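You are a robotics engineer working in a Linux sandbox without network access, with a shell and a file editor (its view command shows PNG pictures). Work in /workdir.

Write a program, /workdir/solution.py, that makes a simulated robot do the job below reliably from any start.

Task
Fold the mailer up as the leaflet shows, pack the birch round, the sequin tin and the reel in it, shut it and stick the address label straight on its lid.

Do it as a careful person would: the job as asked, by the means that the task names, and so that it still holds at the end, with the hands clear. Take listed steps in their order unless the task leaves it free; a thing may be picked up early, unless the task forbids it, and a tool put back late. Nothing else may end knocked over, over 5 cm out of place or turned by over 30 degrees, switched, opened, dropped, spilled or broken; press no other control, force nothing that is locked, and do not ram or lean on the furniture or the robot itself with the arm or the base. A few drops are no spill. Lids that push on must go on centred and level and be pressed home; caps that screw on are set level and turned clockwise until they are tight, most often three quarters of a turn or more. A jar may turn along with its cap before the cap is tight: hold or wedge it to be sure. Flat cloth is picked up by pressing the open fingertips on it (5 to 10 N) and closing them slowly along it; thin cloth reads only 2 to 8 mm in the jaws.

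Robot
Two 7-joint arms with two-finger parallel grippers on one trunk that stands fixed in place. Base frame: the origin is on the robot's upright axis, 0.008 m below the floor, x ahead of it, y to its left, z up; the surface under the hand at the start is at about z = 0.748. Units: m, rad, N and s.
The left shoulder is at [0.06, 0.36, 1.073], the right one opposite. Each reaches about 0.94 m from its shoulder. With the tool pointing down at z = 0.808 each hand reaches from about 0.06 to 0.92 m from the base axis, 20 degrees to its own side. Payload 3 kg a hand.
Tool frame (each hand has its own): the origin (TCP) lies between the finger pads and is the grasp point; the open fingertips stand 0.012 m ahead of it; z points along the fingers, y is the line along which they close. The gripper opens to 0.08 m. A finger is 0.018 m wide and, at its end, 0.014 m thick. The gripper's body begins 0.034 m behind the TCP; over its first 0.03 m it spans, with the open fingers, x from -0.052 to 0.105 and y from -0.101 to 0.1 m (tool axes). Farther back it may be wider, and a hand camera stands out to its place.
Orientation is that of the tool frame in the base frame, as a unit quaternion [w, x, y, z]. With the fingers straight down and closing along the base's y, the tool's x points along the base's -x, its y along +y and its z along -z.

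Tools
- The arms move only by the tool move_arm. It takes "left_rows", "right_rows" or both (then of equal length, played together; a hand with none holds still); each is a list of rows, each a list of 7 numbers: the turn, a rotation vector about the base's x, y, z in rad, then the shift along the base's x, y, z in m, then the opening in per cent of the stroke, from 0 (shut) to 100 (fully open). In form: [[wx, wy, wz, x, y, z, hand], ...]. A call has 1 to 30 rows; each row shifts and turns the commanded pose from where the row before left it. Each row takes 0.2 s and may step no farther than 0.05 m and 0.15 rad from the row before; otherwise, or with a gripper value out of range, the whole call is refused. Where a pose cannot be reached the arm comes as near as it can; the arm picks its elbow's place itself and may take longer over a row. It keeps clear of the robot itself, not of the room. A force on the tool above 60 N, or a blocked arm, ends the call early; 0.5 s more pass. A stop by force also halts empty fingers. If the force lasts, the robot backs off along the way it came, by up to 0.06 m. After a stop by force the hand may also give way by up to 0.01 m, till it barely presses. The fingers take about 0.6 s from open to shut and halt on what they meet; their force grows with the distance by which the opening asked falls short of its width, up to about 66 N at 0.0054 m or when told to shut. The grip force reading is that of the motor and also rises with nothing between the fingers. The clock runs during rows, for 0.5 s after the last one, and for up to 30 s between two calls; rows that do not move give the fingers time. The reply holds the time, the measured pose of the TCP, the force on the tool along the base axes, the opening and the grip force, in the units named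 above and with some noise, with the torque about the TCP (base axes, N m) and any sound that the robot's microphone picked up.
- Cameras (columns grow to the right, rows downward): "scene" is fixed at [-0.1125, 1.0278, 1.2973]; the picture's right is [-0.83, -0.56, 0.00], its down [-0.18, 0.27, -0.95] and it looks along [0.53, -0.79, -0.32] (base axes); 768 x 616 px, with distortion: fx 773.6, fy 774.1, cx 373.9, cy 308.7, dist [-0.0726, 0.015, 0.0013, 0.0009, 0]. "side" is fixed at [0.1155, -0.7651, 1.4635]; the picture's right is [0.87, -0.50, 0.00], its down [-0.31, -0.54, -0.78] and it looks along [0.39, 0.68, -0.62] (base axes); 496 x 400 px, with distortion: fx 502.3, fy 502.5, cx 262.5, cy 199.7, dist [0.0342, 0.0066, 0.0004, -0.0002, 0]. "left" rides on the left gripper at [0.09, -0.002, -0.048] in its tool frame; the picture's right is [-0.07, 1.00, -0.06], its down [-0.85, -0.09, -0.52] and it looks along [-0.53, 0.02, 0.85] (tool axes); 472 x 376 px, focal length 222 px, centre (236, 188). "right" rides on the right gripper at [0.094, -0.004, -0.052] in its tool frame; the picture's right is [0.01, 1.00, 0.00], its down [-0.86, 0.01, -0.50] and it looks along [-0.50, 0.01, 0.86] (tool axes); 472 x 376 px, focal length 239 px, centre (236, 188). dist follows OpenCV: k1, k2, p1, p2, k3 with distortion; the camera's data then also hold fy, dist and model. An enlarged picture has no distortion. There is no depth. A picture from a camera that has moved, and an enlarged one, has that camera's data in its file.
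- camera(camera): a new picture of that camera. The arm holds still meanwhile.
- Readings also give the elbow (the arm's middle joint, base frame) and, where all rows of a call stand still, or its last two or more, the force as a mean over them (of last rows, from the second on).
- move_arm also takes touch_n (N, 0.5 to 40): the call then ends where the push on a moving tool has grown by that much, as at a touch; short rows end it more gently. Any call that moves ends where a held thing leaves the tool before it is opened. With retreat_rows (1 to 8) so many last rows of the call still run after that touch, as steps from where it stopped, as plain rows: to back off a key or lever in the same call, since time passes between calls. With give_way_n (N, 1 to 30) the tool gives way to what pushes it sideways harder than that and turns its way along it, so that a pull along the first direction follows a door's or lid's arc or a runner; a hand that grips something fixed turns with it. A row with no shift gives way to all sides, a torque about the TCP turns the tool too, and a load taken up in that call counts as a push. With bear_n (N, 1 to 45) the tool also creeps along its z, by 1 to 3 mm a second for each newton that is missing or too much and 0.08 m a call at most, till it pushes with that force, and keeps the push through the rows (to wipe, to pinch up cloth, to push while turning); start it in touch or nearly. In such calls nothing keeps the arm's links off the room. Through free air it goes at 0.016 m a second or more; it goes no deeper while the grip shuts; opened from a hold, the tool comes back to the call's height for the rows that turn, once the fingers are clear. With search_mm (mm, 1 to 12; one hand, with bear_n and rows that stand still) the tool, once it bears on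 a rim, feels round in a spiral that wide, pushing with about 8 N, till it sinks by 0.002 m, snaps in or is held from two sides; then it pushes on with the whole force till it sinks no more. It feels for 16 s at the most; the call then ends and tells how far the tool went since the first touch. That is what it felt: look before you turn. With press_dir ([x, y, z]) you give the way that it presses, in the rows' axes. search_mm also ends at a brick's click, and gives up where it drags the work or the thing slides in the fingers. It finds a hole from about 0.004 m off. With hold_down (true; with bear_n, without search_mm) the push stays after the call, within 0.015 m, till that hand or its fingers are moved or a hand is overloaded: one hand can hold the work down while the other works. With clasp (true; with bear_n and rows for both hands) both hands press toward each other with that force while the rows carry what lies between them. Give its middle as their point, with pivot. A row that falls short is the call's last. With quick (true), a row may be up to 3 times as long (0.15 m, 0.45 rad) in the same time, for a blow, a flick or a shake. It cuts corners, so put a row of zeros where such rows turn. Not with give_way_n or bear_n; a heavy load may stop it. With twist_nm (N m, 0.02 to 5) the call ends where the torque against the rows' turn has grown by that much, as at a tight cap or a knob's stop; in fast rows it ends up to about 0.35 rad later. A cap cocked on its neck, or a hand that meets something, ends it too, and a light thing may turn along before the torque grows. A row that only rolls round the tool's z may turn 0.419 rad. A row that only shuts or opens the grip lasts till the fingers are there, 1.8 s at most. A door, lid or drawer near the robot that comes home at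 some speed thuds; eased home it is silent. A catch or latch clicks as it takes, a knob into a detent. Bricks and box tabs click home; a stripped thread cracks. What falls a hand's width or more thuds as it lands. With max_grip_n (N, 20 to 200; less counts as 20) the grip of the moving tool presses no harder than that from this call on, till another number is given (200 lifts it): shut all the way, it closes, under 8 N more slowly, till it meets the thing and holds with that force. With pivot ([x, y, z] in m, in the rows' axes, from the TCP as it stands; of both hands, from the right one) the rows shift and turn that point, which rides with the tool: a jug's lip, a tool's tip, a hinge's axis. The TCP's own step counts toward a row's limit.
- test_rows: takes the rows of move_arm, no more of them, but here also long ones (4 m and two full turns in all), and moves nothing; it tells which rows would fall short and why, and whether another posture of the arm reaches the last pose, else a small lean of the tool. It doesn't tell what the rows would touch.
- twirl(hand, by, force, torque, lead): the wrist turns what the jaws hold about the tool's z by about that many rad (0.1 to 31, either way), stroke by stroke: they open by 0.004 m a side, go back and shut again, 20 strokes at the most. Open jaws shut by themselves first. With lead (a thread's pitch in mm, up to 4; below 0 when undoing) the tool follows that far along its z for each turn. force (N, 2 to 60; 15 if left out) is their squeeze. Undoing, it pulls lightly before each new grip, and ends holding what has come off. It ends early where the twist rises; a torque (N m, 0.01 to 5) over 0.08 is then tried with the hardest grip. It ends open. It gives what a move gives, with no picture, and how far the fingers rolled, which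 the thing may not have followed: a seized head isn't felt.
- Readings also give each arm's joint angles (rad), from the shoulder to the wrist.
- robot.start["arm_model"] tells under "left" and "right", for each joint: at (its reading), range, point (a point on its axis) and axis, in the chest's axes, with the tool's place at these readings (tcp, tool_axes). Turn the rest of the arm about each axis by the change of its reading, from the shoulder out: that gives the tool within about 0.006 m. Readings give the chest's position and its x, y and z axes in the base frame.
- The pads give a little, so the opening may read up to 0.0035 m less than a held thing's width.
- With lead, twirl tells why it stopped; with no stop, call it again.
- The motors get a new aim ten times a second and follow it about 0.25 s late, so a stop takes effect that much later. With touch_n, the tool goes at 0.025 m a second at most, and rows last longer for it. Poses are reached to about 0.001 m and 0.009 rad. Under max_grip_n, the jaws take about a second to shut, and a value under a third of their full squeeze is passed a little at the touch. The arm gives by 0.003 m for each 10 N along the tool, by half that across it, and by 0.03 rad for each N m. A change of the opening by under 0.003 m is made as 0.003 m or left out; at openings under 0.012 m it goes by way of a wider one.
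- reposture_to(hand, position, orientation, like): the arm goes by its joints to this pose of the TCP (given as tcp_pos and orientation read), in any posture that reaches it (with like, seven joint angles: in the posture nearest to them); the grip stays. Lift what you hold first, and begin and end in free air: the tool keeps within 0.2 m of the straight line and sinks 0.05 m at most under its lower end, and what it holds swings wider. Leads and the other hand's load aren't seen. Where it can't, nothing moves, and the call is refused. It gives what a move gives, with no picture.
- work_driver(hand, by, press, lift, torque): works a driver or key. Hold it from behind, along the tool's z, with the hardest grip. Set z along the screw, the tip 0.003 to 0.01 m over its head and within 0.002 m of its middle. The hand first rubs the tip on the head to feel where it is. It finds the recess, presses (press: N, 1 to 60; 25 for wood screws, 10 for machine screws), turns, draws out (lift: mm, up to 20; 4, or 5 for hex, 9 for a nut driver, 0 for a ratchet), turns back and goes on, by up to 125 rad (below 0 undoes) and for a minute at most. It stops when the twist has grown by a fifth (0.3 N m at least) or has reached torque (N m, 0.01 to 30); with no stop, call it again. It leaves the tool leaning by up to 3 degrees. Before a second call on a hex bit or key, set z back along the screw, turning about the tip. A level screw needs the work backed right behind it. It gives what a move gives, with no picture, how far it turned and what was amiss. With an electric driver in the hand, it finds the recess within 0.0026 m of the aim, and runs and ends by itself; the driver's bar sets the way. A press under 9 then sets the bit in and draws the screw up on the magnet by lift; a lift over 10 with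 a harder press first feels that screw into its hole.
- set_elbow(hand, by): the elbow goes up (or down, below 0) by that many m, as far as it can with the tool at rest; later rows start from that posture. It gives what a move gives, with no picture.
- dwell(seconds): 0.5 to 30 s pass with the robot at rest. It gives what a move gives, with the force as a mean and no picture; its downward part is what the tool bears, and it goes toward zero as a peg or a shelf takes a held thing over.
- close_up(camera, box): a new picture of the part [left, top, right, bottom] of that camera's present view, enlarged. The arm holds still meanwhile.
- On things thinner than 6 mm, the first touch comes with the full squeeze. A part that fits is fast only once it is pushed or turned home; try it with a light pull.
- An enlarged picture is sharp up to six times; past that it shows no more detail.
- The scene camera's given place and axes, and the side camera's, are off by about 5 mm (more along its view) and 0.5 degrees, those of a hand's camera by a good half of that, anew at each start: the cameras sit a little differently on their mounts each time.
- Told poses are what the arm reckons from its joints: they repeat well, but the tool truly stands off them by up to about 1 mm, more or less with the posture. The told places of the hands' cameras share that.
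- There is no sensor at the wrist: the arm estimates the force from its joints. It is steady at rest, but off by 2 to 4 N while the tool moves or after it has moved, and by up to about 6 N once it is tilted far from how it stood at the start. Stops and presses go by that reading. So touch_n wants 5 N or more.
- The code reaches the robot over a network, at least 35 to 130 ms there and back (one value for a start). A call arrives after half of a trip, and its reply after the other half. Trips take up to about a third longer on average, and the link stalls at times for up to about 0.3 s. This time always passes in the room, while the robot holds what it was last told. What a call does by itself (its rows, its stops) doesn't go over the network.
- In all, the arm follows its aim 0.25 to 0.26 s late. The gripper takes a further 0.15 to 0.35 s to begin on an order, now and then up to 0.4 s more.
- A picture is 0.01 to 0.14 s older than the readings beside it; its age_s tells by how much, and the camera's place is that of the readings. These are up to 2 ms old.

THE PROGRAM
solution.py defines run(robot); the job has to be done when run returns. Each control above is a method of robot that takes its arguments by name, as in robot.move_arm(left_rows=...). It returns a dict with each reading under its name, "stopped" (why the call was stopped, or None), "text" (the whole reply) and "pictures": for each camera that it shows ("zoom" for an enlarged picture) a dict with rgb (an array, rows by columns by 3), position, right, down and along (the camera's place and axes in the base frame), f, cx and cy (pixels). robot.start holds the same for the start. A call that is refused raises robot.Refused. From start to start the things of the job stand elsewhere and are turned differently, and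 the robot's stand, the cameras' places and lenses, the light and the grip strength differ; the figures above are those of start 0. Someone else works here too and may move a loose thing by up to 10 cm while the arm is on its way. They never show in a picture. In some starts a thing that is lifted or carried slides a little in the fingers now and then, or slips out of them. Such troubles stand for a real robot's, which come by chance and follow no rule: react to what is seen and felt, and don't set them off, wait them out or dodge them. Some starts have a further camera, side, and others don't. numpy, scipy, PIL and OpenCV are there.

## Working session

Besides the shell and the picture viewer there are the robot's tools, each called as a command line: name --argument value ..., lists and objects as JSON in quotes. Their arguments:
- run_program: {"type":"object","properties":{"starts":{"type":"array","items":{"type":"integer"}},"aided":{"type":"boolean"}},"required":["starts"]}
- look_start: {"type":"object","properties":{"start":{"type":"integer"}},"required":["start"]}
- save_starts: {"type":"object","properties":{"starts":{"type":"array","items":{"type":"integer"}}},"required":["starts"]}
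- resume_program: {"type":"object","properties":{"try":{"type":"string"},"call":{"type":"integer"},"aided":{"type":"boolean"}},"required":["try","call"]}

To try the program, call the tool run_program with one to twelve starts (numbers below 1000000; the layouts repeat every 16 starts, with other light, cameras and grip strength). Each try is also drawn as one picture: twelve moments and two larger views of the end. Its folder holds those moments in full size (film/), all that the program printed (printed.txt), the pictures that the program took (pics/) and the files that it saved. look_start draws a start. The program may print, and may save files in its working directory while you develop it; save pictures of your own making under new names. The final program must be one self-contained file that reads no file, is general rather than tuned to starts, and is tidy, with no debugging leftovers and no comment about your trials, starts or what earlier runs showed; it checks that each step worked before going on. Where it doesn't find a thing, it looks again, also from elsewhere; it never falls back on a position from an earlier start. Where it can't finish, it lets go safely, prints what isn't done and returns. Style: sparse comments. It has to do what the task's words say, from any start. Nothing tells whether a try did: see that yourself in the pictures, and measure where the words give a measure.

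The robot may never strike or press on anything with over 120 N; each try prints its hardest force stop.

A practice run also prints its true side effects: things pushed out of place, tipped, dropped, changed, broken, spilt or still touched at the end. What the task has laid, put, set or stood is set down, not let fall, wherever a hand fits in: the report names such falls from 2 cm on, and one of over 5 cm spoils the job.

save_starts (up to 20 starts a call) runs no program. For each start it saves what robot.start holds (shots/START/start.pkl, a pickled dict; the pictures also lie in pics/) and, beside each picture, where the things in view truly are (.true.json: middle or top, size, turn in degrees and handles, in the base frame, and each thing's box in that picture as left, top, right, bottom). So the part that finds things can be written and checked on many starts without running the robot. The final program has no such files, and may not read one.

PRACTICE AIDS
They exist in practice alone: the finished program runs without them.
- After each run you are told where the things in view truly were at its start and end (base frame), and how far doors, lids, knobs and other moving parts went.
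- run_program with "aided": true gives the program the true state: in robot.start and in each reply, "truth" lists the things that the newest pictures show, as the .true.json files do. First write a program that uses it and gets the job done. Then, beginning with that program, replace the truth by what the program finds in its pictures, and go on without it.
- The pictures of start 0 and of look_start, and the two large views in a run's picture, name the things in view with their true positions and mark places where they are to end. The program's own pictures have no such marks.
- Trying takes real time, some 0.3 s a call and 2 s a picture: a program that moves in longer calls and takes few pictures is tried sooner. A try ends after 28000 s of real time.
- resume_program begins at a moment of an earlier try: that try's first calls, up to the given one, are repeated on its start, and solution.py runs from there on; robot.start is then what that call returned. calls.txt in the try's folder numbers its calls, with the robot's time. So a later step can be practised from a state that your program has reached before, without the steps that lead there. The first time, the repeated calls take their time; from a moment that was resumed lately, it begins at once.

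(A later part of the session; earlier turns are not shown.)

```bash
cd /workdir && cat src/60_folds.py
```

```text
Hold = namedtuple("Hold", "side kind place")


def pinch(k, lean=8):
    """Holding the mailer by its standing front wall."""
    return Hold(k, "pinch", (k * 61, -61.5, 38, k * 90, 0, k * lean, 50))


def press(k, x, y, yaw, lean=0):
    """Holding the blank down with the open fingertips."""
    return Hold(k, "press", (x, y, 9, yaw, 0, lean, 80))


def needs_of(hold, poses, rests=(), room=()):
    held = tool(*hold.place)
    if hold.kind == "press":
        rests = [*rests] + [(held.p + k * 47 * held.R[:, 1])[:2] for k in SIDES]
    return Needs([(hold.side, held)] + [(-hold.side, pose) for pose in poses], rests, room)


def overbend(hand, behind, start, top):
    """Pushes a panel as far toward `top` as the arm can, lets the crease set and follows the panel back.

    Returns the angle that it reached, and that at which the finger is clear of the panel again.
    """
    angles = np.linspace(start, top, int((top - start) / 11) + 2)
    with suppress(FellShort):
        hand.go(*map(behind, angles), step=12)
    top = min(angles, key=lambda a: norm(behind(a).p - hand.here().p))
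    clear = 0.62 * top - 24
    hand.robot.dwell(seconds=8)
    hand.go(*map(behind, np.linspace(top, clear, 11)[1:]), step=15)
    return top, clear


class Crease:
    """Lifts a flat panel by its edge and bends it so far over that it springs back to `rest`."""

    def __init__(self, key, hold, hinge, width, yaws, top, rest, lean=0):
        self.key, self.hold, self.hinge, self.width = key, hold, np.array([*hinge, 0.0]), width
        self.yaws, self.top, self.rest, self.lean = yaws, top, rest, lean
        self.outward = PANELS[key].outward
        self.felt, self.touches = np.zeros(3), []
        self.start = self.edge(width + 6 + 30 * abs(self.outward[0]) * (yaws[1] != 0), 0)
        self.needs = needs_of(hold, [self.edge(width + 6, 0), self.behind(90), self.behind(top)])

    def edge(self, out, z, yaw=None, lean=0):
        """The pose with the back edge of a fingertip so far out from the hinge and so high."""
        R = turn(Z, self.yaws[0] if yaw is None else yaw) @ DOWN
        corner = -13 * R.T @ self.outward + [0, 0, TIP]
        R = turn(np.cross(Z, self.outward), lean) @ R
        return Pose(self.hinge + self.felt + out * self.outward + z * Z - R @ corner, R, 0)

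    def behind(self, a, yaw=None):
        r = self.width - 12
        return self.edge(r * cos(a) + 1.5 * sin(a), 1.5 + r * sin(a) - 1.5 * cos(a),
                         self.yaws[1] if yaw is None else yaw, self.lean * np.clip((a - 90) / 40, 0, 1))

    def lift(self, hand):
        """Presses on the cut edge and takes it up by friction, so that a finger fits under it."""
        w, self.felt = self.width, np.zeros(3)
        hand.go(self.edge(w + 6, 30), self.edge(w + 6, 7))
        touched = hand.go(self.edge(w + 6, -7), step=1.5, touch_n=8)
        if touched and hand.tip[2] > 2.2:
            raise Trouble("the finger came down on the card")
        if touched:
            self.touches.append(hand.frame.out(hand.tip))
        self.felt = Z * (max(hand.tip[2], -1.5) if touched else 0.3)
        hand.go(self.edge(w + 6, 0.4), self.edge(w - 7, 0.4), step=3, wait=1)
        short = (hand.frame.into(hand.measured().p) - self.edge(w, 0).p) @ self.outward + 0.7
        if abs(short) > 5:
            raise Trouble("the card's edge was not felt where it was seen")
        self.felt = self.felt + short * self.outward
        angles = [a for a in (2, 4, 6, 9, 12, 16, 20, 25, 30, 36, 42, 48, 55) if a < 45 or self.key[0] == "inner"]
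        arc = [self.edge((w - 7 + a / 25) * cos(a) + 1.2 * sin(a), 0.3 + (w - 7 + a / 15) * sin(a)) for a in angles]
        hand.go(*arc, step=12, wait=16)
        hand.go(*arc[-2:6:-1], self.edge(w + 5, w * sin(25)), step=12)

    def fold(self, hand, angle):
        if angle < 18:
            self.lift(hand)
        w = self.width
        under = [self.edge(w * cos(a) - 3 + a / 20, max(2, w * sin(a) - 12), np.interp(a, (45, 83), self.yaws))
                 for a in (12, 16, 20, 25, 30, 37, 45, 55, 65, 75, 83)]
        hand.go(self.edge(w + 5, 25), self.edge(w + 5, 3), *under, self.behind(90), step=12)
        top, clear = overbend(hand, self.behind, 90, self.top)
        hand.go(self.edge((w - 12) * cos(clear) + 8, 140, self.yaws[1]))
        return top


class FrontEar:
    """Swings an ear of the standing front wall inward."""

    touches = ()

    def __init__(self, k):
        self.k, self.key, self.hold, self.top, self.rest = k, ("front ear", k), pinch(-k), 147, 86
        self.start = tool(k * 145, -106, 0)
        self.needs = needs_of(self.hold, [self.behind(a) for a in (-55, 0, self.top)])

    def behind(self, a, z=42):
        clear = 1.5 + 13 * abs(sin(a)) + 9 * abs(cos(a))
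        return tool(self.k * (95 + 42 * cos(a) + clear * sin(a)), -61.5 + 42 * sin(a) - clear * cos(a), z)

    def fold(self, hand, angle):
        hand.go(self.behind(-55, 80), self.behind(-55))
        top, clear = overbend(hand, self.behind, -45, self.top)
        hand.go(self.behind(clear, 80), tool(self.k * 160, -40, 140))
        return top


def front_creases():
    """The ways to make the first fold, which has to be done wherever the blank lies."""
    places = ((85, 33, 180), (120, 45, 162), (85, 100, 90), (60, 150, 90))
    return [Crease(("front", 0), press(-k, -k * u, v, -k * yaw), (k * x, -61.5), 69.5, (k * 90,) * 2, 160, 90)
            for (u, v, yaw), x, k in product(places, (70, 82), SIDES)]


def other_creases(first):
    """The remaining creases, beginning on side `first`."""
    holds = {first: press(-first, -first * 72, 105, -first * 90, -first * 12),
             -first: press(first, first * 45, 135, first * 90)}
    # The flap is left springy: pressing on the front wall, it keeps the lid shut.
    steps = [Crease(("flap", 0), holds[first], (first * 50, 250.5), 62, (first * 90,) * 2, 111, 63)]
    for k, hold in holds.items():
        steps += [Crease(("wing", k), hold, (k * 87, 202), 60, (0, k * 90), 157, 93, 20),
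                  Crease(("back ear", k), hold, (k * 95, 88), 57, (0, k * 90), 146, 86, 20),
                  Crease(("inner", k), pinch(-k), (k * 174, 0), 66, (0, 0), 92, 44),
                  FrontEar(k)]
    return steps


def wing_grip(k, wall, lid, gap=0):
    """The grip on a lid wing with the back wall and the lid at these angles to the table."""
    u, v = 39.5, 23.5
    return tool(k * 87, 61.5 + 69 * cos(wall) + u * cos(lid) - v * sin(lid),
                1.5 + 69 * sin(wall) + u * sin(lid) + v * cos(lid), rx=lid - 25 - min(4, wall / 10), gap=gap)


class SideWall:
    """Rolls a side wall over the two ears and presses its tabs into the floor."""

    def __init__(self, k):
        self.k = k
        self.start = self.finger(238, 24)
        self.poses = [self.start, self.finger(190, 72, 32, lean=24), self.finger(70, 85)]
        self.rests = [(k * 95, -40), (k * 95, 40)]

    def finger(self, out, z, gap=0, back=13, lean=0):
        """The pose with the back (or, with back=0, the pad) of the inner finger at this place."""
        return tool(self.k * out, -12, z, ry=self.k * lean, gap=gap, jaw=self.k * (gap / 2 + back))

    @staticmethod
    def face(outer, inner, along):
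        """A point on the inner wall's outer face, with both walls at these angles to the table."""
        return np.array([98.5 + 69 * cos(outer) + 6.5 * cos(outer + 10) + along * cos(inner) + 1.5 * sin(inner),
                         1.5 + 69 * sin(outer) + 6.5 * sin(outer + 10) + along * sin(inner) - 1.5 * cos(inner)])

    def sweep(self, hand):
        """Creases the outer wall, so that it stands clear of the table."""
        poses = [self.finger(*(self.face(a, b, 66) + [1, -16] if b <= 90 else self.face(a, b, 50)))
                 for a, b in ((0, 35), (0, 45), (5, 60), (12, 75), (22, 90), (35, 110), (45, 121), (55, 132),
                              (63, 143))]
        hand.go(self.start)
        hand.go(*poses, step=10)
        hand.robot.dwell(seconds=3)
        hand.go(*poses[:4:-1], self.finger(205, 95), step=12)

    def roll(self, hand, bent):
        """One finger curls the inner wall in while the other backs the outer wall. Tells whether that went freely."""
        if bent < 62:
            push = [(198, 64)] + [self.face(a, b, 26) for a, b in ((26, 76), (32, 85), (42, 100), (55, 118), (68, 133),
                                                                  (80, 146), (91, 158))]
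        else:
            push = [(185, 36), (135, 38), (101, 55), (101, 80), (88, 81)]
        hand.go(self.finger(208, 110, 32, lean=24), wait=3)
        hand.go(*[self.finger(*p, 32, lean=24) for p in push], step=8)
        claw = ((81, 76, 32, 22), (78, 71, 26, 18), (75, 63, 26, 12), (74, 54, 27, 6), (74, 45, 27, 0),
                (75, 38, 27, 0), (80, 35, 22, 0), (85, 34, 16, 0))
        return not hand.squeeze(*[self.finger(out, z, gap, 0, lean) for out, z, gap, lean in claw], step=4, touch_n=30)

    def lock(self, hand):
        """Squeezes the double wall and presses it down with the palm. Tells whether its tabs clicked."""
        def astride(out, z, gap):
            return tool(self.k * out, -12, z, gap=gap)

        clicks = 0
        for _ in range(4):
            hand.squeeze(astride(95, 34, 0), wait=6, max_grip_n=200)
            if hand.width < 7:
                break
            hand.go(astride(97, 33, 14), *[astride(out, 33, 18) for out in (100, 103, 105)], wait=3)
            for z in range(16, -6, -2):
                if clicks < 2 and norm(hand.force) < 50:
                    hand.go(astride(108, z, 18), step=1.5, wait=2)
                    clicks += hand.reply["text"].count("click")
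            hand.go(astride(100, 34, 18), step=8)
            if clicks >= 2:
                hand.go(astride(95, 32, 16), astride(95, 2, 16), step=1.5, touch_n=36)
                break
        return clicks > 0


class Lid:
    """Draws the lid down with one finger while the other tucks the flap in behind the front wall."""

    def __init__(self, k):
        self.k = k
        self.hold = Hold(-k, "rest", (-k * 101, -2, 76, -k * 90, 0, -k * 43, 72))
        self.start = self.finger((60, 250), 80, 0)
        self.needs = needs_of(self.hold, [self.finger((195, 135), 80, -20), self.claw(51, 113), self.claw(66, 108)],
                              [(x, y) for x in (-95, 95) for y in (-50, 50)])

    def finger(self, at, gap, lean):
        """The pose with the pad of the far finger at y, z."""
        return tool(self.k * 10, *at, self.k * 90, rx=lean, gap=gap, jaw=-self.k * gap / 2)

    @staticmethod
    def face(a, along, off=1.5):
        return np.array([61.5 - along * sin(a) + off * cos(a), 70.5 + along * cos(a) + off * sin(a)])

    def claw(self, a, flap):
        far, b, down = self.face(a, 78), a + flap, np.interp(flap, (65, 105), (50, 36))
        near = self.face(a, 120, 0) + [-down * sin(b) + 1.5 * cos(b), down * cos(b) + 1.5 * sin(b)]
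        return self.finger(far, norm(far - near), bearing(far - near))

    def shut(self, hand, angle):
        draw = {-60: self.finger((172, 135), 80, -20)}
        draw.update({a: self.finger(self.face(a, 120) - [5, 15], 80, -20) for a in (-45, -35, -25)})
        draw.update({a: self.finger(self.face(a, 99), 80, -20) for a in (-10, 5, 20, 35)})
        first, *rest = [pose for a, pose in draw.items() if a >= min(angle - 20, 35)]
        hand.go(first._replace(p=first.p + [0, 23, 90]), first)
        hand.go(first, *rest, self.finger(self.face(42, 86), 80, -18), step=10)
        for angles in (((44, 65), (45, 78), (46, 90), (47, 100), (49, 108), (51, 113)),
                       ((55, 113), (59, 112), (63, 110), (66, 108))):
            if norm(hand.force) > 15:
                raise Trouble("the lid jams")
            hand.squeeze(*[self.claw(max(a, angle), flap) for a, flap in angles], step=4.5, wait=3)
        hand.squeeze(hand.here(gap=56), wait=2)
        hand.go(*[self.finger(self.face(68, 78), gap, lean) for gap, lean in ((60, 20), (70, 12), (80, 5))],
                *[self.finger(self.face(a, 78), 80, 0) for a in (72, 78, 84)], step=4, wait=1)
        self.wedge(hand)

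    @staticmethod
    def wedge(hand):
        """Presses the lid home and draws it forward, so that the front wall grips its flap."""
        hand.go(hand.here(z=60 - hand.tip[2]), step=2, touch_n=10)
        hand.go(hand.here(y=-5, z=-3), step=1, wait=3)
```

```bash
cd /workdir && cat src/65_label.py src/70_job.py src/90_run.py
```

```text
class Sticker:
    """Peels the label off its feeder by the overhanging end and lays it on the lid, far end first."""

    place = np.array([20, 1.5, 72])
    tab, tail, depth = 38, 76, 11

    def __init__(self, k, lean=35):
        self.k, self.lean = k, lean
        self.slope = 90 - 0.72 * lean
        self.hang = 103 * np.array([0, cos(self.slope - 2), -sin(self.slope - 2)])
        self.end = self.place + (self.tab + self.tail) / 2 * Y
        self.hover = self.grip(*self.end - self.hang + 22 * Z)
        self.watch = [Frame(*self.end[:2], -k * yaw).place(tool(0, -170, 215, rx=15, gap=80)) for yaw in (95, 128)]
        self.pins = [Frame(self.place[0] - k * 10, y, -k * 150).place(tool(0, 0, 86, rx=30)) for y in (42, 10)]
        self.behind = raised(self.pins[0]._replace(p=self.pins[0].p + 40 * Y), 115)
        self.needs = Needs([(k, self.hover), (k, self.grip(20, -80, 95))]
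                           + [(-k, pose) for pose in (*self.watch, self.behind, *self.pins)])
        self.reach = [self.grip(0, -65, 125, 30), self.under(0, 30, 12)]
        self.peel = [self.grip(0, y + 27 * (sin(35) - sin(lean)), z) for y, z in ((-29, 118), (-13, 147), (0, 195))]

    def grip(self, x, y, z, gap=0):
        """The leaning pose with the tip of the lower pad at this place."""
        return tool(x, y, z, self.k * 90, rx=self.lean, gap=gap, jaw=self.k * gap / 2)

    def under(self, a, gap=0, back=0):
        """The pose in which the lower pad props up the label's end at this angle."""
        return self.grip(0, (self.tab - self.tail) / 2 - self.tab * cos(a) + self.depth * sin(self.lean) - back,
                         LABEL.size[2] + self.tab * sin(a) - self.depth * cos(self.lean), gap)

    def take(self, hand):
        top = 90 - self.lean
        hand.go(*self.reach, step=15, wait=1)
        hand.go(*[self.under(a, 30) for a in np.linspace(0, top, 6)], step=3, wait=1)
        hand.squeeze(*[self.under(top, gap) for gap in np.linspace(30, 0, 11)], wait=5, max_grip_n=25)
        hand.go(*self.peel, step=5, wait=1)

    def measure(self, frame, views):
        """Where the hanging label's lower edge is, and by how much it is askew."""
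        def shape(v):
            R, along = turn(X, -v[4]) @ turn(Z, v[3]), np.linspace(-0.9, 0.9, 14)
            points = [(u * v[5], 0, 0) for u in along] + [(k * v[5], 32 * (u - 1), 0) for k in SIDES for u in along]
            return frame.out(v[:3] + points @ R.T), np.repeat([Y, -X, X], len(along), 0) @ (frame.R @ R).T

        start = np.r_[self.end + 22 * Z, 0, self.slope, LABEL.size[0] / 2]
        fitted, share = fit_shape(views, "white", shape, start, np.array([6, 8, 8, 6, 5, 1]), 12,
                                  frame.R @ turn(X, -self.slope) @ Z)
        if share < 0.4:
            raise Trouble("it is not seen in the fingers")
        return fitted[:3], fitted[3]

    def lay(self, hand, edge, skew):
        p, R, _ = self.hover
        straighten = turn(turn(X, -self.slope) @ Z, -skew)
        R, p = straighten @ R, straighten @ (p - edge)
        tip = p + TIP * R[:, 2]
        bend = tip + (norm(tip) - self.tail) * R[:, 2]
        steep = np.degrees(np.arctan2(bend[2], -bend[1]))
        arc = [(self.tail - 1 - sin(3 * a) / 2) * np.array([0, -cos(a), sin(a)]) - bend * [0, 1, 1]
               for a in np.linspace(steep, 2, 9)]
        hand.go(Pose(self.end + p + 10 * Z, R, 0), step=5, wait=4)
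        hand.go(*[Pose(self.end + p + shift, R, 0) for shift in arc], step=3.5, wait=3)

    def leave(self, hand, helper):
        """The glue holds on to the finger, so the helper pins the label down while it is drawn away."""
        with suppress(FellShort):
            helper.travel(hand.frame, self.behind, 115)
        for pin in self.pins:
            helper.rise(88)
            helper.go(raised(pin, 92), pin, step=12)
            helper.go(raised(pin, 66), step=1.5, touch_n=10)
        helper.bear(12)
        hand.open(28)
        hand.go(hand.here(y=-50), step=1.7)
        helper.go(helper.here(z=20), helper.here(y=60, z=80))


class GiveUp(Exception):
    """A step failed too often."""


GOODS = {"birch round": (1, 0, -1), "sequin tin": (-0.3, -0.7, 1), "reel": (-0.5, 1, -0.5)}
SLOTS = np.array([(-42, -21, 13), (45, -24, -13), (3, 14, 0)])


class Job:
    def __init__(self, robot):
        self.hands = {k: Hand(robot, k) for k in SIDES}
        self.mailer = Mailer(500, 0, -90, 742)
        self.room = None
        self.hold = None
        self.view = None

    def attempt(self, what, action, *arguments, tries=4, keep_hold=False):
        if self.room:
            self.room.shunned = []
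        for again in range(tries):
            try:
                if again and not keep_hold:
                    self.recover()
                return action(*arguments)
            except Trouble as trouble:
                print(f"{what}: {trouble}")
                if self.room and isinstance(trouble, FellShort):
                    self.room.shunned.append(self.mailer.spot)
        raise GiveUp(what)

    def recover(self):
        self.let_go()
        if self.room:
            self.find_mailer()

    def let_go(self):
        """Opens both hands a little, lifts them straight off and parks them."""
        hands = sorted(self.hands.values(), key=lambda hand: bool(self.hold) and hand.side == self.hold.side)
        self.hold = None
        for hand in 2 * hands:
            hand.reply, hand.frame = hand.robot.dwell(seconds=0.5), self.mailer
            if hand.tip[2] < 200:
                with suppress(Trouble):
                    hand.loosen(min(80, hand.width + 15))
                    hand.rise(240)
        self.mailer.let_spring()
        for hand in hands:
            self.park(hand)

    @property
    def table(self):
        return Frame(z=self.mailer.z)

    @property
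    def headroom(self):
        return max(125, self.mailer.shape()[:, 2].max() + 35)

    def park(self, hand):
        pose = tool(400, self.mailer.spot[1] - hand.side * 340, 240, -90, gap=hand.aim.gap)
        if norm(self.table.place(pose).p - hand.aim.p) > 60:
            hand.travel(self.table, pose, self.headroom)
            if abs(hand.reading("joint angles")[2]) > 0.5:
                hand.reposture(pose)

    def look(self, hand):
        picture = hand.robot.camera(camera=hand.name)["pictures"][hand.name]
        return View(picture, hand, hand.measured(), self.hands[-hand.side].measured())

    def look_at(self, hand, point, heading, height):
        """A view of a point on the table, looking down and along `heading`."""
        at = np.array(point[:2]) + (90 - 0.35 * (height + 60)) * np.array([cos(heading), sin(heading)])
        arm = at - hand.shoulder[:2]
        at = hand.shoulder[:2] + unit(arm) * np.clip(norm(arm), 300, 730)
        hand.travel(self.table, tool(max(at[0], 330), at[1], height, heading - 90, gap=80), self.headroom)
        return self.look(hand)

    def nearest_hand(self, point):
        return min(self.hands.values(), key=lambda hand: norm(hand.shoulder[:2] - point[:2]))

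    def survey(self):
        self.attempt("finding the things", self.look_around, iter((0, 120, -120)))

    def look_around(self, shifts):
        """Finds the blank, calibrates the hands' cameras on it and maps what stands round it."""
        mailer, shift = self.mailer, next(shifts)
        views = [self.look_at(hand, (440, hand.aim.p[1] + shift), 0, 330) for hand in self.hands.values()]
        search_mailer(mailer, views, 400, 180)
        for k, hand in self.hands.items():
            self.park(self.hands[-k])
            views += [self.look_at(hand, mailer.out([0, 70, 0]), k * heading + shift / 10, height)
                      for heading, height in ((-50, 270), (20, 240), (100, 240))]
            hand.mount = np.zeros(6)
        fit_mailer(mailer, views, list(self.hands.values()))
        if min(fit_mailer(mailer, part) for part in (views[:3], views[3:6], views[6:])) < 0.55:
            raise Trouble("the blank is not seen in one place")
        middle = np.array([600, mailer.spot[1], mailer.z])
        foot = find_plate(views, LEAFLET_FOOT, middle, 700)
        if not foot:
            raise Trouble("the leaflet is not seen")
        behind = Block((*foot.out(400 * Y)[:2], foot.spot[2]), (460, 840, 0))
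        board, label = (find_plate(views, plate, middle, 700, behind) for plate in (BOARD, LABEL))
        label = self.inspect(LABEL, label.o if label else middle - 400 * Y)
        board = self.inspect(BOARD, board.o if board else middle + 400 * Y, views)
        self.room = Room(mailer, self.hands, {
            "board": Block(board.spot, np.maximum(board.size, (108, 262, 26))),
            "feeder": Block((*label.out([0, 15, 0])[:2], label.spot[2]), (120, 144, 77)),
            "leaflet": Block((*foot.out([0, 75, 0])[:2], foot.spot[2]), (425, 200, 265))})

    def inspect(self, plate, where, earlier=()):
        """Finds the board or the label from close by, and looks further round if it is not there."""
        hand = self.nearest_hand(where)
        self.park(self.hands[-hand.side])
        for height, dx in ((220, 0), (330, -80), (330, 100)):
            views = [self.look_at(hand, where + dx * X, hand.side * heading, height - lower)
                     for heading, lower in ((60, 0), (0, 40))]
            found = find_plate([*earlier, *views], plate, np.array([*where[:2], self.mailer.z]), height + 80)
            if found:
                return found
        raise Trouble("the board or the label is not seen")

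    def locate(self, views):
        """Updates the mailer's place and the angles of its panels."""
        mailer = self.mailer
        fits = [(0.48, mailer.spot, dict(mailer.angles))]
        may_tip = not self.hold and mailer.angles["back", 0] > 0 > mailer.angles["lid", 0]
        for guess, reach in product([{}, mailer.tipped()] if may_tip else [{}], (0, 140)):
            mailer.spot = fits[0][1]
            mailer.angles.update({**fits[0][2], **guess})
            if reach:
                search_mailer(mailer, views, reach, 40)
                search_mailer(mailer, views, reach, 40)
                fit_mailer(mailer, views)
            scan_angles(mailer, views)
            fits.append((fit_mailer(mailer, views), mailer.spot, dict(mailer.angles)))
            if fits[-1][0] > 0.65:
                break
        share, mailer.spot, angles = max(fits, key=lambda fit: fit[0])
        mailer.angles.update(angles)
        if share == fits[0][0]:
            raise Trouble("the mailer does not look as expected")
        mailer.unsure = []

    def sight(self, hand):
        self.view = self.look(hand)
        self.locate([self.view])

    def find_mailer(self):
        views = []
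        for k, hand in self.hands.items():
            self.park(self.hands[-k])
            views.append(self.look_at(hand, self.mailer.out([k * 60, 0, 0]), k * 45, 260))
        self.locate(views)

    def approach(self, hand, pose, height=125, over=None):
        """Brings a hand over a pose on the mailer, and follows the mailer if it has moved."""
        for _ in range(3):
            hand.travel(self.mailer, raised(pose, height), over or self.headroom)
            before = self.mailer.out(pose.p)
            self.sight(hand)
            if norm(self.mailer.out(pose.p) - before) < 12:
                return hand.go(raised(pose, height))
        raise Trouble("the mailer does not stay in place")

    def release(self):
        if self.hold:
            hand, kind, self.hold = self.hands[self.hold.side], self.hold.kind, None
            if kind == "pinch":
                hand.loosen(30)
            hand.rise(max(125, hand.tip[2] + 90))

    def take(self, hold):
        """Takes this hold on the mailer, unless it is held so already."""
        if hold == self.hold:
            return
        hand, pose = self.hands[hold.side], tool(*hold.place)
        self.release()
        self.park(self.hands[-hold.side])
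        self.approach(hand, pose, 125 + self.mailer.angles["floor", 0])
        self.hold = hold
        if hold.kind == "pinch":
            self.pinch_front(hand, pose)
        else:
            hand.go(pose)
            hand.bear(25 if hold.kind == "press" else 30)

    def pinch_front(self, hand, pose):
        """Grips the front wall, guiding it upright first if it leans or the mailer has tipped back."""
        angles, poses = self.mailer.angles, []
        for tilt, wall in np.linspace((angles["floor", 0], angles["front", 0]), (0, 90), 6):
            depth = np.interp(abs(tilt + wall - 90), (0, 25, 55), (42 if angles["floor", 0] else 31, 35, 12))
            poses.append(pose._replace(p=pose.p + [0, 123 * (1 - cos(tilt)) - 69 * cos(tilt + wall),
                                                   123 * sin(tilt) + 69 * sin(tilt + wall) - 38 - depth]))
        hand.go(raised(poses[0], 125 + angles["floor", 0]), *poses, step=15)
        if not 1.2 < hand.close() < 5:
            raise Trouble("the front wall is not between the fingers")
        angles["floor", 0] = 0

    def arrange(self, needs, hold=None, following=()):
        """Slides the mailer by its front wall to where a step can be done, and takes the hold for it."""
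        for _ in range(3):
            goal, strain = self.room.best_spot(needs, following)
            if norm(goal - self.mailer.spot) > 1:
                self.slide(goal, hold)
            if hold:
                self.take(hold)
            else:
                self.release()
            if self.room.strain(self.mailer.spot, needs)[0] < min(strain + 1, 4):
                return
        raise Trouble("there is no room for the hands")

    def slide(self, goal, wanted):
        options = []
        for k in SIDES:
            hold = pinch(k, 12 if self.mailer.locked else 8)
            way, strain = self.room.way(goal, needs_of(hold, []))
            options.append((strain - 0.3 * (hold in (wanted, self.hold)), k, hold, way))
        _, k, hold, way = min(options)
        before = self.mailer.spot.copy()
        self.take(hold)
        self.park(self.hands[-k])
        if norm(self.mailer.spot - before) > 5:
            way, _ = self.room.way(goal, needs_of(hold, []))
        hand = self.hands[k]
        grip, lifted = hand.here(), hand.here(z=2)
        if (way[-1][1] - before[1]) * k > 60:
            self.hands[-k].go(self.hands[-k].here(y=way[-1][1] - before[1]), step=45)
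        hand.frame = self.table
        try:
            hand.go(*[Frame(*spot).place(lifted) for spot in (self.mailer.spot, *way)],
                    Frame(*way[-1]).place(grip), step=9, wait=1)
        finally:
            p, R, _ = hand.measured()
            yaw = attitude(R)[1] - attitude(grip.R)[1]
            self.mailer.spot = np.array([*(p - turn(Z, yaw) @ grip.p)[:2], wrap(yaw + 90) - 90])
            hand.frame = self.mailer
        if hand.width < 1.2:
            raise Trouble("the front wall slipped out of the fingers")

    def bend(self, step):
        hand, mailer = self.hands[-step.hold.side], self.mailer
< truncated lines 318-357 >
...           raise Trouble("the holding hand is not on the blank")
        self.mailer.z += error
        for hand in self.hands.values():
            hand.mount[2] -= error

    def first_side(self, wall):
        """One hand raises the back wall by a lid wing and holds it while the other locks a side."""
        k, angles = wall.k, self.mailer.angles
        hand, holder = self.hands[k], self.hands[-k]
        self.arrange(self.first_side_needs(wall), pinch(k))
        now = (angles["back", 0], angles["back", 0] + angles["lid", 0])
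        grip = wing_grip(-k, *now, gap=30)
        clear = grip._replace(p=grip.p - 70 * grip.R[:, 2])
        self.approach(holder, clear, max(125, clear.p[2]))
        holder.go(clear, grip._replace(p=grip.p + 5 * Z))
        holder.go(grip._replace(gap=13), step=3, wait=3)
        if not 1.2 < holder.close() < 5:
            raise Trouble("the wing is not between the fingers")
        stages = [now] + [s for s in ((12, 15), (32, 30), (60, 35), (80, 30)) if s[0] > now[0]] + [(95, 10)]
        angles["back", 0], angles["lid", 0] = 90, -53
        holder.go(*[wing_grip(-k, *s) for a, b in zip(stages, stages[1:]) for s in np.linspace(a, b, 6)[1:]], step=10)
        holder.robot.dwell(seconds=6)
        holder.go(*[wing_grip(-k, 95, lid) for lid in range(14, 43, 4)], step=10, wait=1)
        holder.bear(20, np.array([0, -sin(10), -cos(10)]))
        self.release()
        self.hold = Hold(-k, "pinch", None)
        self.lock(wall)
        self.release()
        self.mailer.expect({("lid", 0): -47})
        self.park(holder)

    @staticmethod
    def first_side_needs(wall):
        grips = [(-wall.k, wing_grip(-wall.k, *stage)) for stage in ((0, 0), (91, 42))]
        return Needs(grips + [(wall.k, pose) for pose in wall.poses], wall.rests + [(-wall.k * 87, 60)])

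    def second_side(self, wall):
        hold = pinch(-wall.k, 12)
        self.arrange(needs_of(hold, wall.poses, wall.rests), hold)
        self.lock(wall)

    def lock(self, wall):
        hand, mailer = self.hands[wall.k], self.mailer
        outer, strip, inner, *ears = [(name, wall.k) for name in ("outer", "strip", "inner", "front ear", "back ear")]
        for _ in range(3):
            self.approach(hand, wall.start)
            flat, bent = mailer.angles[outer] < 20, mailer.angles[strip] + mailer.angles[inner]
            mailer.expect({outer: 50, strip: 60, inner: 35})
            if flat:
                wall.sweep(hand)
            done = wall.roll(hand, bent) and wall.lock(hand)
            hand.loosen(max(20, hand.width))
            hand.rise(125)
            if done:
                angles, locked, unsure = dict(mailer.angles), mailer.locked, mailer.unsure
                mailer.lock(outer, strip, inner, *ears, ("front", 0), ("back", 0))
                with suppress(Trouble):
                    return self.sight(hand)
                mailer.angles.update(angles)
                mailer.locked, mailer.unsure = locked, unsure
        raise Trouble("the side wall does not lock")

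    def fold(self):
        self.attempt("folding the front wall", self.first_crease)
        steps = min(map(other_creases, SIDES), key=lambda steps: self.room.best_spot(steps[0].needs)[1])
        for i, step in enumerate(steps):
            self.attempt(f"creasing the {step.key[0]}", self.crease, step, [s.needs for s in steps[i + 1:i + 4]])
        wall = min(map(SideWall, SIDES), key=lambda wall: self.room.best_spot(self.first_side_needs(wall))[1])
        self.attempt("locking the first side wall", self.first_side, wall)
        self.attempt("locking the second side wall", self.second_side, SideWall(-wall.k))

    @property
    def sticker(self):
        return Sticker(self.nearest_hand(self.room.blocks["feeder"].o).side)

    def pack(self):
        for count, name in enumerate(GOODS, 1):
            self.attempt(f"packing the {name}", self.pack_one, GOODS[name], count, tries=6)

    def pack_one(self, colour, count):
        hand = self.nearest_hand(self.room.blocks["board"].o)
        needs = Needs([(hand.side, tool(x, y, 8, ry=lean, gap=70)) for x, y, lean in SLOTS],
                      PANELS["floor", 0].outline[:, :2], [(hand.side * 200, y, 0) for y in (-60, 50, 160)])
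        if count == 1:
            self.arrange(needs._replace(also=self.choose_lid().needs))
        self.park(self.hands[-hand.side])
        free = self.free_slots(hand)
        if len(SLOTS) - len(free) < count:
            self.carry(hand, self.pick(hand, colour), *SLOTS[free[0]])
            if len(SLOTS) - len(self.free_slots(hand)) < count:
                raise Trouble("it is not seen in the box")

    def clearance(self, hand):
        """How high a hand has to pass on its way to the box: low if the open lid is not in the way."""
        x, y, _ = self.mailer.into(hand.aim.p)
        return 95 if hand.side * x > 205 or y < 25 else self.headroom

    def free_slots(self, hand):
        """Looks into the box, and slides what lies astray there to a slot, out of the lid's way."""
        for _ in range(4):
            self.approach(hand, tool(0, 14, 0, gap=80), 135, abs(self.mailer.into(hand.aim.p)[0]) < 60 and 110)
            discs = [self.mailer.into(disc.top) for disc in find_discs([self.view], self.mailer.out(19 * Z), 130)]
            discs = np.reshape([(x, y) for x, y, _ in discs if abs(x) < 80 and abs(y) < 50][:len(SLOTS)], (-1, 2))
            astray = norm(discs[:, None] - SLOTS[:, :2], axis=2)
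            pairs = list(zip(*linear_sum_assignment(astray ** 2)))
            worst = max(pairs, key=lambda pair: astray[pair], default=None)
            if not pairs or astray[worst] < 10:
                break
            hand.go(tool(*discs[worst[0]], 90), tool(*discs[worst[0]], 42))
            hand.go(tool(*discs[worst[0]], 14), step=2, touch_n=6)
            hand.go(tool(*SLOTS[worst[1], :2], hand.tip[2]), step=3, bear_n=6, wait=1)
            hand.rise(110)
        return sorted(set(range(len(SLOTS))) - {slot for _, slot in pairs})

    def find_goods(self, hand):
        """The goods outside the box: on their board or, failing that, round it and round the box."""
        mailer, board = self.mailer, self.room.blocks["board"].o + self.mailer.z * Z
        for middle, height in ((board, 170), ((board + mailer.o) / 2, 260), (board, 320), (mailer.o - 100 * X, 280),
                               (mailer.o + hand.side * 100 * Y, 320)):
            views = [self.look_at(hand, middle, hand.side * heading, height) for heading in (60, -10)]
            discs = []
            for disc in [disc for top in (25, 16) for disc in find_discs(views, middle + top * Z, height + 60)]:
                outside = (abs(mailer.into(disc.top)[:2]) > (110, 75)).any()
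                if outside and all(norm(disc.top - other.top) > 25 for other in discs):
                    discs.append(disc)
            if discs:
                return discs
        raise Trouble("it is not seen")

    def pick(self, hand, colour):
        """Takes the round thing that has most of this colour, and returns the pose of the grasp."""
        mailer = self.mailer
        disc, *others = sorted(self.find_goods(hand), key=lambda disc: -disc.tone @ colour)
        x, y, top = self.table.into(disc.top)
        blocks = [Block((*other.top[:2], bearing(other.top - disc.top)), (2 * other.radius, other.radius, 26))
                  for other in others]
        blocks += [Block(mailer.spot, (200, 126, 72)), self.room.blocks["leaflet"], self.room.blocks["feeder"],
                   Block((*mailer.out(105 * Y)[:2], mailer.spot[2]), (178, 106, 200))]
        grasp = tool(0, 0, top - 9.5, gap=min(80, 2 * disc.radius + 24))
        spots = grid([x], [y], mailer.spot[2] + np.arange(-180, 180, 5))
        cost = self.room.arm_strain(spots, [(hand.side, grasp)]) + crowding(spots, hand_shape(grasp), blocks)
        yaw = spots[(cost + abs(spots[:, 2] - mailer.spot[2]) / 300).argmin(), 2]
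        hand.travel(self.table, tool(x, y, top + 30, yaw, gap=80), min(hand.tip[2], self.headroom))
        near = find_discs([self.look(hand)], disc.top, 48)
        if not near or norm(near[0].top - disc.top) > 8:
            raise Trouble("it is no longer where it was")
        grasp = Frame(*(near[0].top + disc.top)[:2] / 2, yaw).place(grasp)
        hand.go(raised(grasp, top + 8))
        if hand.go(grasp, step=5, touch_n=10) and hand.tip[2] > top - 5:
            raise Trouble("a finger came down on it")
        if not 32 < hand.close(25) < 66:
            raise Trouble("it is not between the fingers")
        return grasp

    def carry(self, hand, grasp, x, y, lean):
        width, over = hand.width, self.clearance(hand)
        try:
            hand.go(hand.here(z=30), step=10)
            hand.frame = self.mailer
            beside = np.clip(hand.here().p[0], -215, 215)
            hand.rise(over)
            hand.go(*hand.route(tool(beside, -30, over)), tool(x, -30, over, ry=lean), step=25)
            self.sight(hand)
            hand.go(tool(x, y, 90, ry=lean), tool(x, y, 45, ry=lean), step=12)
            hand.go(tool(x, y, 6, ry=lean), step=3, touch_n=6)
        except Trouble:
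            if hand.width > 30 and hand.close(25) > 30:
                hand.travel(self.table, grasp._replace(p=grasp.p + 15 * Z, gap=0), self.headroom)
                hand.go(grasp._replace(gap=0), step=3, touch_n=8)
            raise
        hand.open(width + 9)
        hand.go(tool(x, y, 90, gap=width + 9), tool(x, y, 110, gap=width + 9))

    def choose_lid(self):
        lids = [Lid(k) for k in SIDES]
        for lid in lids:
            lid.needs = lid.needs._replace(also=self.sticker.needs)
        return min(lids, key=lambda lid: self.room.strain(self.mailer.spot, lid.needs)[0] / 100
                   + self.room.best_spot(lid.needs)[1])

    def shut(self):
        self.attempt("shutting the lid", self.shut_lid)

    def shut_lid(self):
        lid, angles = self.choose_lid(), self.mailer.angles
        hand = self.hands[lid.k]
        if angles["lid", 0] < 68:
            self.arrange(lid.needs, lid.hold)
            self.approach(hand, lid.start, 250)
            angle = angles["lid", 0]
            self.mailer.expect({("lid", 0): 88, ("flap", 0): 90})
            lid.shut(hand, angle)
            hand.rise(150)
            self.release()
        self.seat_lid(hand)

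    def seat_lid(self, hand):
        """Looks whether the lid stays shut, and wedges it again if it stands ajar."""
        self.park(self.hands[-hand.side])
        for _ in range(4):
            hand.travel(self.mailer, tool(hand.side * 70, 60, 200, hand.side * 90, gap=80), 150)
            self.mailer.expect({("lid", 0): 88})
            self.sight(hand)
            angle = self.mailer.angles["lid", 0] = lid_angle(self.mailer, self.view)
            if angle > 86:
                return
            if angle < 68:
                break
            self.wedge_lid(hand)
        raise Trouble("the lid does not stay shut")

    def wedge_lid(self, hand):
        hand.travel(self.mailer, tool(-45, -20, 100, hand.side * 90), 150)
        hand.close()
        Lid.wedge(hand)

    def label(self):
        sticker = self.attempt("taking the label", self.take_label)
        self.lay_label(sticker)
        self.attempt("pressing the label down", self.press_label, sticker)

    def take_label(self):
        feeder = self.room.blocks["feeder"]
        hand, label = self.nearest_hand(feeder.o), self.inspect(LABEL, feeder.o)
        frame = Frame(*label.spot, self.mailer.z)
        hand.travel(frame, tool(0, -15, 135, hand.side * 90, gap=80), 150)
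        label = find_plate([self.look(hand)], LABEL._replace(slack=(4, 4, 0.5)), frame.o, 110)
        if not label or norm(label.spot - frame.spot) > 8:
            raise Trouble("it is no longer where it was")
        frame.spot = (frame.spot + label.spot) / 2
        for sticker in (Sticker(hand.side, lean) for lean in (35, 25, 15)):
            if hand.reaches(*sticker.reach, *sticker.peel):
                sticker.take(hand)
                left = find_plate([self.look(hand)], LABEL, frame.o, 110)
                if left and norm(left.spot - frame.spot) < 5:
                    raise Trouble("it is still on the feeder")
                return sticker
        raise Trouble("it is out of reach")

    def aim_label(self, sticker):
        """Holds the label over the lid while the other hand looks how it hangs."""
        hand, watcher = self.hands[sticker.k], self.hands[-sticker.k]
        self.park(watcher)
        hand.travel(self.mailer, tool(*sticker.place[:2], 215, sticker.k * 90), 215)
        hand.go(sticker.hover, step=10, wait=4)
        views, before = [], Frame(*self.mailer.spot, self.mailer.z)
        for pose in sticker.watch:
            watcher.travel(before, pose, 215)
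            views.append(self.look(watcher))
        self.locate(views)
        if norm(self.mailer.spot - before.spot) > 15:
            raise Trouble("the mailer has moved")
        return sticker.measure(before, views)

    def lay_label(self, sticker):
        hand = self.hands[sticker.k]
        hand.go(tool(0, 30, 215, sticker.k * 90))
        edge, skew = self.attempt("aiming the label", self.aim_label, sticker, tries=4, keep_hold=True)
        try:
            sticker.lay(hand, edge, skew)
            sticker.leave(hand, self.hands[-sticker.k])
        except Trouble as trouble:
            print(f"laying the label: {trouble}")
            self.recover()

    def press_label(self, sticker):
        hand = self.hands[sticker.k]
        self.park(self.hands[-sticker.k])
        self.approach(hand, tool(*sticker.place, gap=80), 150)
        for dy in (42, 0, -30, -46):
            dab = tool(*sticker.place + dy * Y, gap=28)
            hand.go(raised(dab, 115), raised(dab, 80))
            hand.go(raised(dab, 62), step=1.5, touch_n=8)
            hand.robot.dwell(seconds=1)
            hand.go(raised(dab, 115))
        self.wedge_lid(hand)
        self.seat_lid(hand)
        side = self.view
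        self.approach(hand, tool(*sticker.place, gap=80), 190)
        label = find_plate([side, self.view], LABEL._replace(size=(76, 114, 72), slack=(4, 4, 1)), self.mailer.o, 140)
        if not label or abs(wrap(label.spot[2] - self.mailer.spot[2], 180)) > 5:
            raise Trouble("it is not seen lying straight on the lid")


def run(robot):
    job = Job(robot)
    stages = [("find the things", job.survey), ("fold the mailer", job.fold), ("pack the goods", job.pack),
              ("shut the lid", job.shut), ("stick the label on", job.label)]
    try:
        while stages:
            stages[0][1]()
            del stages[0]
    except (GiveUp, Trouble, robot.Refused) as reason:
        print(f"Gave up at {reason}. Not done: {', '.join(name for name, _ in stages)}.")
    try:
        job.let_go()
    except (Trouble, robot.Refused) as reason:
        print(f"The hands could not be parked: {reason}")
```

```bash
cd /workdir && sed -n 235,290p src/70_job.py; cat dev/l.sh dev/p.sh dev/res.sh dev/sides.txt dev/b.sh; cat dev/tail.py
```

```text
            self.mailer.spot = np.array([*(p - turn(Z, yaw) @ grip.p)[:2], wrap(yaw + 90) - 90])
            hand.frame = self.mailer
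        if hand.width < 1.2:
            raise Trouble("the front wall slipped out of the fingers")

    def bend(self, step):
        hand, mailer = self.hands[-step.hold.side], self.mailer
        self.approach(hand, step.start)
        angle = mailer.angles[step.key]
        # The front wall's ears spring outward as it is bent over.
        mailer.expect({step.key: step.rest, **{key: -30 for key in PANELS if PANELS[key].parent == step.key}})
        missing = step.top - step.fold(hand, angle)
        mailer.angles[step.key] -= 0.62 * missing
        for point in step.touches:
            self.room.touched(point)
        self.sight(hand)
        return missing

    def crease(self, step, following=()):
        for done in range(4):
            short = step.rest - self.mailer.angles[step.key]
            if short < 4:
                return
            if done == 3:
                raise Trouble("it does not stay up")
            if done and short < 30:
                step.top = min(170, step.top + short / 0.62)
            self.arrange(step.needs, step.hold, following)
            if self.bend(step) > 15 and self.mailer.angles[step.key] <= step.rest - 4:
                raise FellShort("the arm cannot bend it far enough")

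    def first_crease(self):
        """The blank can only be slid by its front wall, so that is raised where it lies, as far as there is room."""
        steps, angles = front_creases(), self.mailer.angles
        if angles["front", 0] < 48:
            step = min(steps, key=lambda step: self.room.strain(self.mailer.spot, step.needs)[0])
            self.take(step.hold)
            self.level(self.hands[step.hold.side].tip[2] - CARD)
            self.bend(step)
        if angles["front", 0] < 48:
            raise Trouble("it does not stay up")
        self.crease(min(steps[:2], key=lambda step: self.room.best_spot(step.needs)[1]))

    def level(self, error):
        """Corrects the table's height by touch; the cameras were calibrated against the old one."""
        if abs(error) > 12:
            raise Trouble("the holding hand is not on the blank")
        self.mailer.z += error
        for hand in self.hands.values():
            hand.mount[2] -= error

    def first_side(self, wall):
        """One hand raises the back wall by a lid wing and holds it while the other locks a side."""
        k, angles = wall.k, self.mailer.angles
        hand, holder = self.hands[k], self.hands[-k]
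        self.arrange(self.first_side_needs(wall), pinch(k))
#!/bin/bash
# short view of a log: l.sh RUN [from [to]]; V=1 shows the moves too
f=$(ls -d /workdir/runs/$1* | head -1)/log.txt
awk -v a=${2:-0} -v b=${3:-99999} '($1+0>=a && $1+0<=b) || ($1!~/^[0-9]+$/ && b>9999)' $f | if [ -z "$V" ]; then grep -v '^[0-9]* \. .*t0  *q \[' | sed -E 's/^([0-9]+) \. ([a-z_]+) ([lr])\[.*\]t([0-9]+) /\1 \2 \3 t\4 /; s/ t0 / /'; else cat; fi | if [ -z "$Q" ]; then sed 's/ *q \[.*//'; else cat; fi | tr -s ' ' | sed 's/\[ /[/g'
#!/bin/bash
# p.sh RUN 'print pattern' before after : the log round the first such print
n=$(grep -m1 "PRINT.*$2" /workdir/runs/$1/log.txt | cut -d' ' -f1)
V=1 /workdir/dev/l.sh $1 $((n-$3)) $((n+${4:-0})) | grep -v " spot \| way " | sed -E 's/hand out of reach.*\(row [0-9]+://; s/stopped in row.*limit at/STOP/; s/\(the readings.*//' | cut -c1-${W:-150}
#!/bin/bash
# res.sh RUN CALL 'python statements using j' : builds a program that goes on from that state
cd /workdir; python3 - "$1" "$2" "$3" <<'PY' | dev/b.sh
import sys,glob,pickle,base64,os
d=glob.glob(f'runs/{sys.argv[1]}*')[0]; n=int(sys.argv[2]); S=pickle.load(open(d+'/states.pkl','rb'))
st=S[n] if n in S else {k:v for k,v in pickle.load(open(f'{d}/v{n:03d}.pkl','rb')).items() if k in('spot','z','angles','locked','mounts','hold','gaps','room')}
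print(f"import base64\ndef main(robot):\n    j = restore(robot, pickle.loads(base64.b64decode({base64.b64encode(pickle.dumps(st))!r})))\n    {sys.argv[3]}")
PY

    wall = min(map(SideWall, SIDES), key=lambda wall: j.room.best_spot(j.first_side_needs(wall))[1])
    j.attempt("first side", j.first_side, wall, tries=1); j.attempt("second side", j.second_side, SideWall(-wall.k), tries=1)
#!/bin/bash
# builds solution.py with the development tail and whatever comes on stdin
cd /workdir; cat src/*.py dev/tail.py - > solution.py; python3 -m py_compile solution.py


# ---- development tail ----
import json, pickle, time, traceback, builtins
np.set_printoptions(precision=1, suppress=True, linewidth=220)
LOG = open("log.txt", "w")
TRUTH, FRESH, NCALL = {}, set(), [0]
def log(*a): builtins.print(NCALL[0], *a, file=LOG, flush=True)
def print(*a): log("PRINT", *a); builtins.print(*[str(x)[:150] for x in a])
NAMES = {("front", 0): "front wall", ("back", 0): "back wall", ("lid", 0): "lid", ("flap", 0): "tuck flap"}
for _k, _s in ((-1, "left"), (1, "right")):
    for _a, _b in (("front ear", "front ear"), ("back ear", "back ear"), ("wing", "lid wing"), ("outer", "outer wall"), ("strip", "wall top"), ("inner", "inner wall")):
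        NAMES[_a, _k] = f"{_s} {_b}"
AB = {k: "".join(w[0] for w in n.split()).upper() for k, n in NAMES.items()}
def note(r):
    for t in r.get("truth") or []:
        old = TRUTH.get(t["name"])
        if old and not t["name"].startswith("mailer") and "centre" in t and t["name"] in ("leaflet", "label feeder", "goods board") and norm(np.subtract(old["centre"], t["centre"])) > .0025:
            log("MOVED", t["name"], old["centre"], t["centre"])
        TRUTH[t["name"]] = t
    FRESH.clear(); FRESH.update(t["name"] for t in r.get("truth") or [])
def true_angles(): return {k: TRUTH["mailer " + n]["now"] for k, n in NAMES.items() if "mailer " + n in TRUTH}
def true_spot(n="mailer"): t = TRUTH[n]; return np.array([t["centre"][0] * 1e3, t["centre"][1] * 1e3, t["yaw"]])
DEFAULTS = {'arm_model': {'left': {'point': [[0.06, 0.36, 0.0]], 'range': [[-2.86234, 2.86234], [-1.72788, 1.72788], [-2.86234, 2.86234], [0.10472, 3.03687], [-2.86234, 2.86234], [-0.57596, 3.12414], [-3.64774, 2.07694]]}, 'right': {'point': [[0.06, -0.36, 0.0]], 'range': [[-2.86234, 2.86234], [-1.72788, 1.72788], [-2.86234, 2.86234], [0.10472, 3.03687], [-2.86234, 2.86234], [-0.57596, 3.12414], [-3.64774, 2.07694]]}}, 'chest position': [0, 0, 1.073]}
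class Spy:
    def __init__(s, robot): s.r, s.start, s.Refused, s.last, s.job = robot, {**DEFAULTS, **robot.start}, robot.Refused, {}, None; note(robot.start)
    def __getattr__(s, name):
        def call(**kw):
            r = getattr(s.r, name)(**kw); NCALL[0] += 1; note(r); s.reply = r
            if name in ("move_arm", "reposture_to"):
                h = [x for x in s.job.hands.values() if x.name + "_rows" in kw or kw.get("hand") == x.name][0]
                keep, h.reply = h.reply, r
                A = true_angles(); ch = " ".join(f"{AB[k]}={a:.0f}" for k, a in A.items() if abs(a - s.last.get(k, 0)) > 2.5)
                s.last.update({k: a for k, a in A.items() if abs(a - s.last.get(k, 0)) > 2.5})
                who = [f.name for f in traceback.extract_stack()[:-1] if f.name not in ("go", "<lambda>")][-1]
                extra = [l[:170] for l in r["text"].split("\n") if l.startswith("heard") or "out of reach" in l or l.startswith("stopped") and "as was asked" not in l]
                M = f'M{true_spot().astype(int)}t{TRUTH["mailer"]["tilt"]}' if "mailer" in TRUTH else ""
                log(f". {who} {h.name[0]}{h.tip} F{h.force.round().astype(int)} w{h.width:.1f}", M, ch, *extra, "q", h.reading("joint angles"))
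                h.reply = keep
            return r
        return call
_init, _look, _attempt = Job.__init__, Job.look, Job.attempt
def init(self, robot): _init(self, robot); robot.job = self
def state(j): return dict(spot=j.mailer.spot.copy(), z=j.mailer.z, angles=dict(j.mailer.angles), locked=set(j.mailer.locked), mounts={k: h.mount.copy() for k, h in j.hands.items()},
    hold=j.hold and tuple(j.hold), gaps={k: h.aim.gap for k, h in j.hands.items()}, room=j.room and (j.room.table.points, {n: (b.spot, b.size) for n, b in j.room.blocks.items()}))
def look(self, hand):
    v = _look(self, hand)
    pic = dict(hand.robot.reply["pictures"][hand.name]); pic["rgb"] = cv2.imencode(".png", np.asarray(pic["rgb"]))[1]
    pickle.dump(dict(picture=pic, side=hand.side, own=tuple(hand.measured()), other=tuple(self.hands[-hand.side].measured()), truth=dict(TRUTH), fresh=set(FRESH),
        who=[f.name for f in traceback.extract_stack()[-5:-1]], **state(self)), open(f"v{NCALL[0]:03d}.pkl", "wb"))
    return v
def attempt(self, what, *a, **k):
    log("==", what, f"cpu {time.process_time():.0f}"); STATES[NCALL[0]] = state(self); pickle.dump(STATES, open("states.pkl", "wb"))
    return _attempt(self, what, *a, **k)
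STATES = {}
_fit, _best, _way = fit_mailer, Room.best_spot, Room.way
def fit_mailer(m, views, hands=()):
    q = _fit(m, views, hands); A = true_angles()
    if "mailer" in TRUTH: log(f"  fit {q:.2f} err", np.r_[(m.spot - true_spot())[:2], wrap(m.spot[2] - true_spot()[2])], " ".join(f"{AB[k]}:{m.angles[k]:.0f}/{a:.0f}" for k, a in A.items() if abs(m.angles[k] - a) > 3 and "mailer " + NAMES[k] in FRESH))
    else: log(f"  fit {q:.2f}", m.spot, " ".join(f"{AB[k]}={a:.0f}" for k, a in m.angles.items() if a and k in AB and k not in m.locked))
    return q
def best(self, *a):
    r = _best(self, *a); log("  spot", r[0], f"{r[1]:.2f}", "stay" if norm(r[0] - self.mailer.spot) < 1 else ""); return r
def way(self, *a):
    r = _way(self, *a); log("  way", len(r[0]), f"{r[1]:.2f}"); return r
Room.best_spot, Room.way = best, way
Job.__init__, Job.look, Job.attempt = init, look, attempt
_run = run
def run(robot):
    try: main(Spy(robot))
    except Exception as e: log(traceback.format_exc()); raise SystemExit(repr(e)[:100])
    finally: json.dump(TRUTH, open("truth.json", "w")); log("end", f"cpu {time.process_time():.0f}")
main = _run
def restore(robot, st):
    j = Job(robot); m = j.mailer; m.spot, m.z = np.array(st["spot"]), st["z"]; m.angles.update(st["angles"]); m.locked = set(st["locked"])
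    for k, h in j.hands.items(): h.mount = np.array(st["mounts"][k]); h.frame = m; h.aim = h.aim._replace(gap=st["gaps"][k])
    j.hold = st["hold"] and Hold(*st["hold"])
    j.room = Room(m, j.hands, {n: Block(*b) for n, b in st["room"][1].items()}); T = np.array(st["room"][0])
    if T.shape[1] == 2: j.room.table = ConvexHull(T)
    return j
_discs, _plate, _measure = find_discs, find_plate, Sticker.measure
def find_discs(views, middle, half):
    r = _discs(views, middle, half); o = ""
    for d in r:
        o += f" | s{d.score:.2f} r{d.radius:.0f}"
        ts = [(norm(np.array(TRUTH[n]["centre"][:2]) * 1e3 - d.top[:2]), n) for n in GOODS if n in TRUTH]
        if ts and min(ts)[0] < 15: t = TRUTH[min(ts)[1]]; o += f" {min(ts)[1][:4]} {d.top - np.r_[t['centre'][:2], t['foot_top_z'][1]] * 1e3}"
        else: o += f" at {d.top.round()}"
    log("  discs", o); return r
def find_plate(views, plate, *a):
    r = _plate(views, plate, *a)
    log("  plate", plate.size, r and (r.spot - true_spot("address label") if plate.size[0] == 76 and "address label" in TRUTH else r.spot), r and r.size); return r
def measure(self, frame, views):
    r = _measure(self, frame, views); t = TRUTH.get("address label")
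    log("  hanging", r, t and (frame.into(np.array(t["centre"]) * 1e3), t["yaw"] - frame.spot[2], t["foot_top_z"][0] * 1e3 - frame.z)); return r
Sticker.measure = measure
_lid = lid_angle
def lid_angle(m, v):
    r = _lid(m, v); log("  lid", r, true_angles().get(("lid", 0))); return r
```

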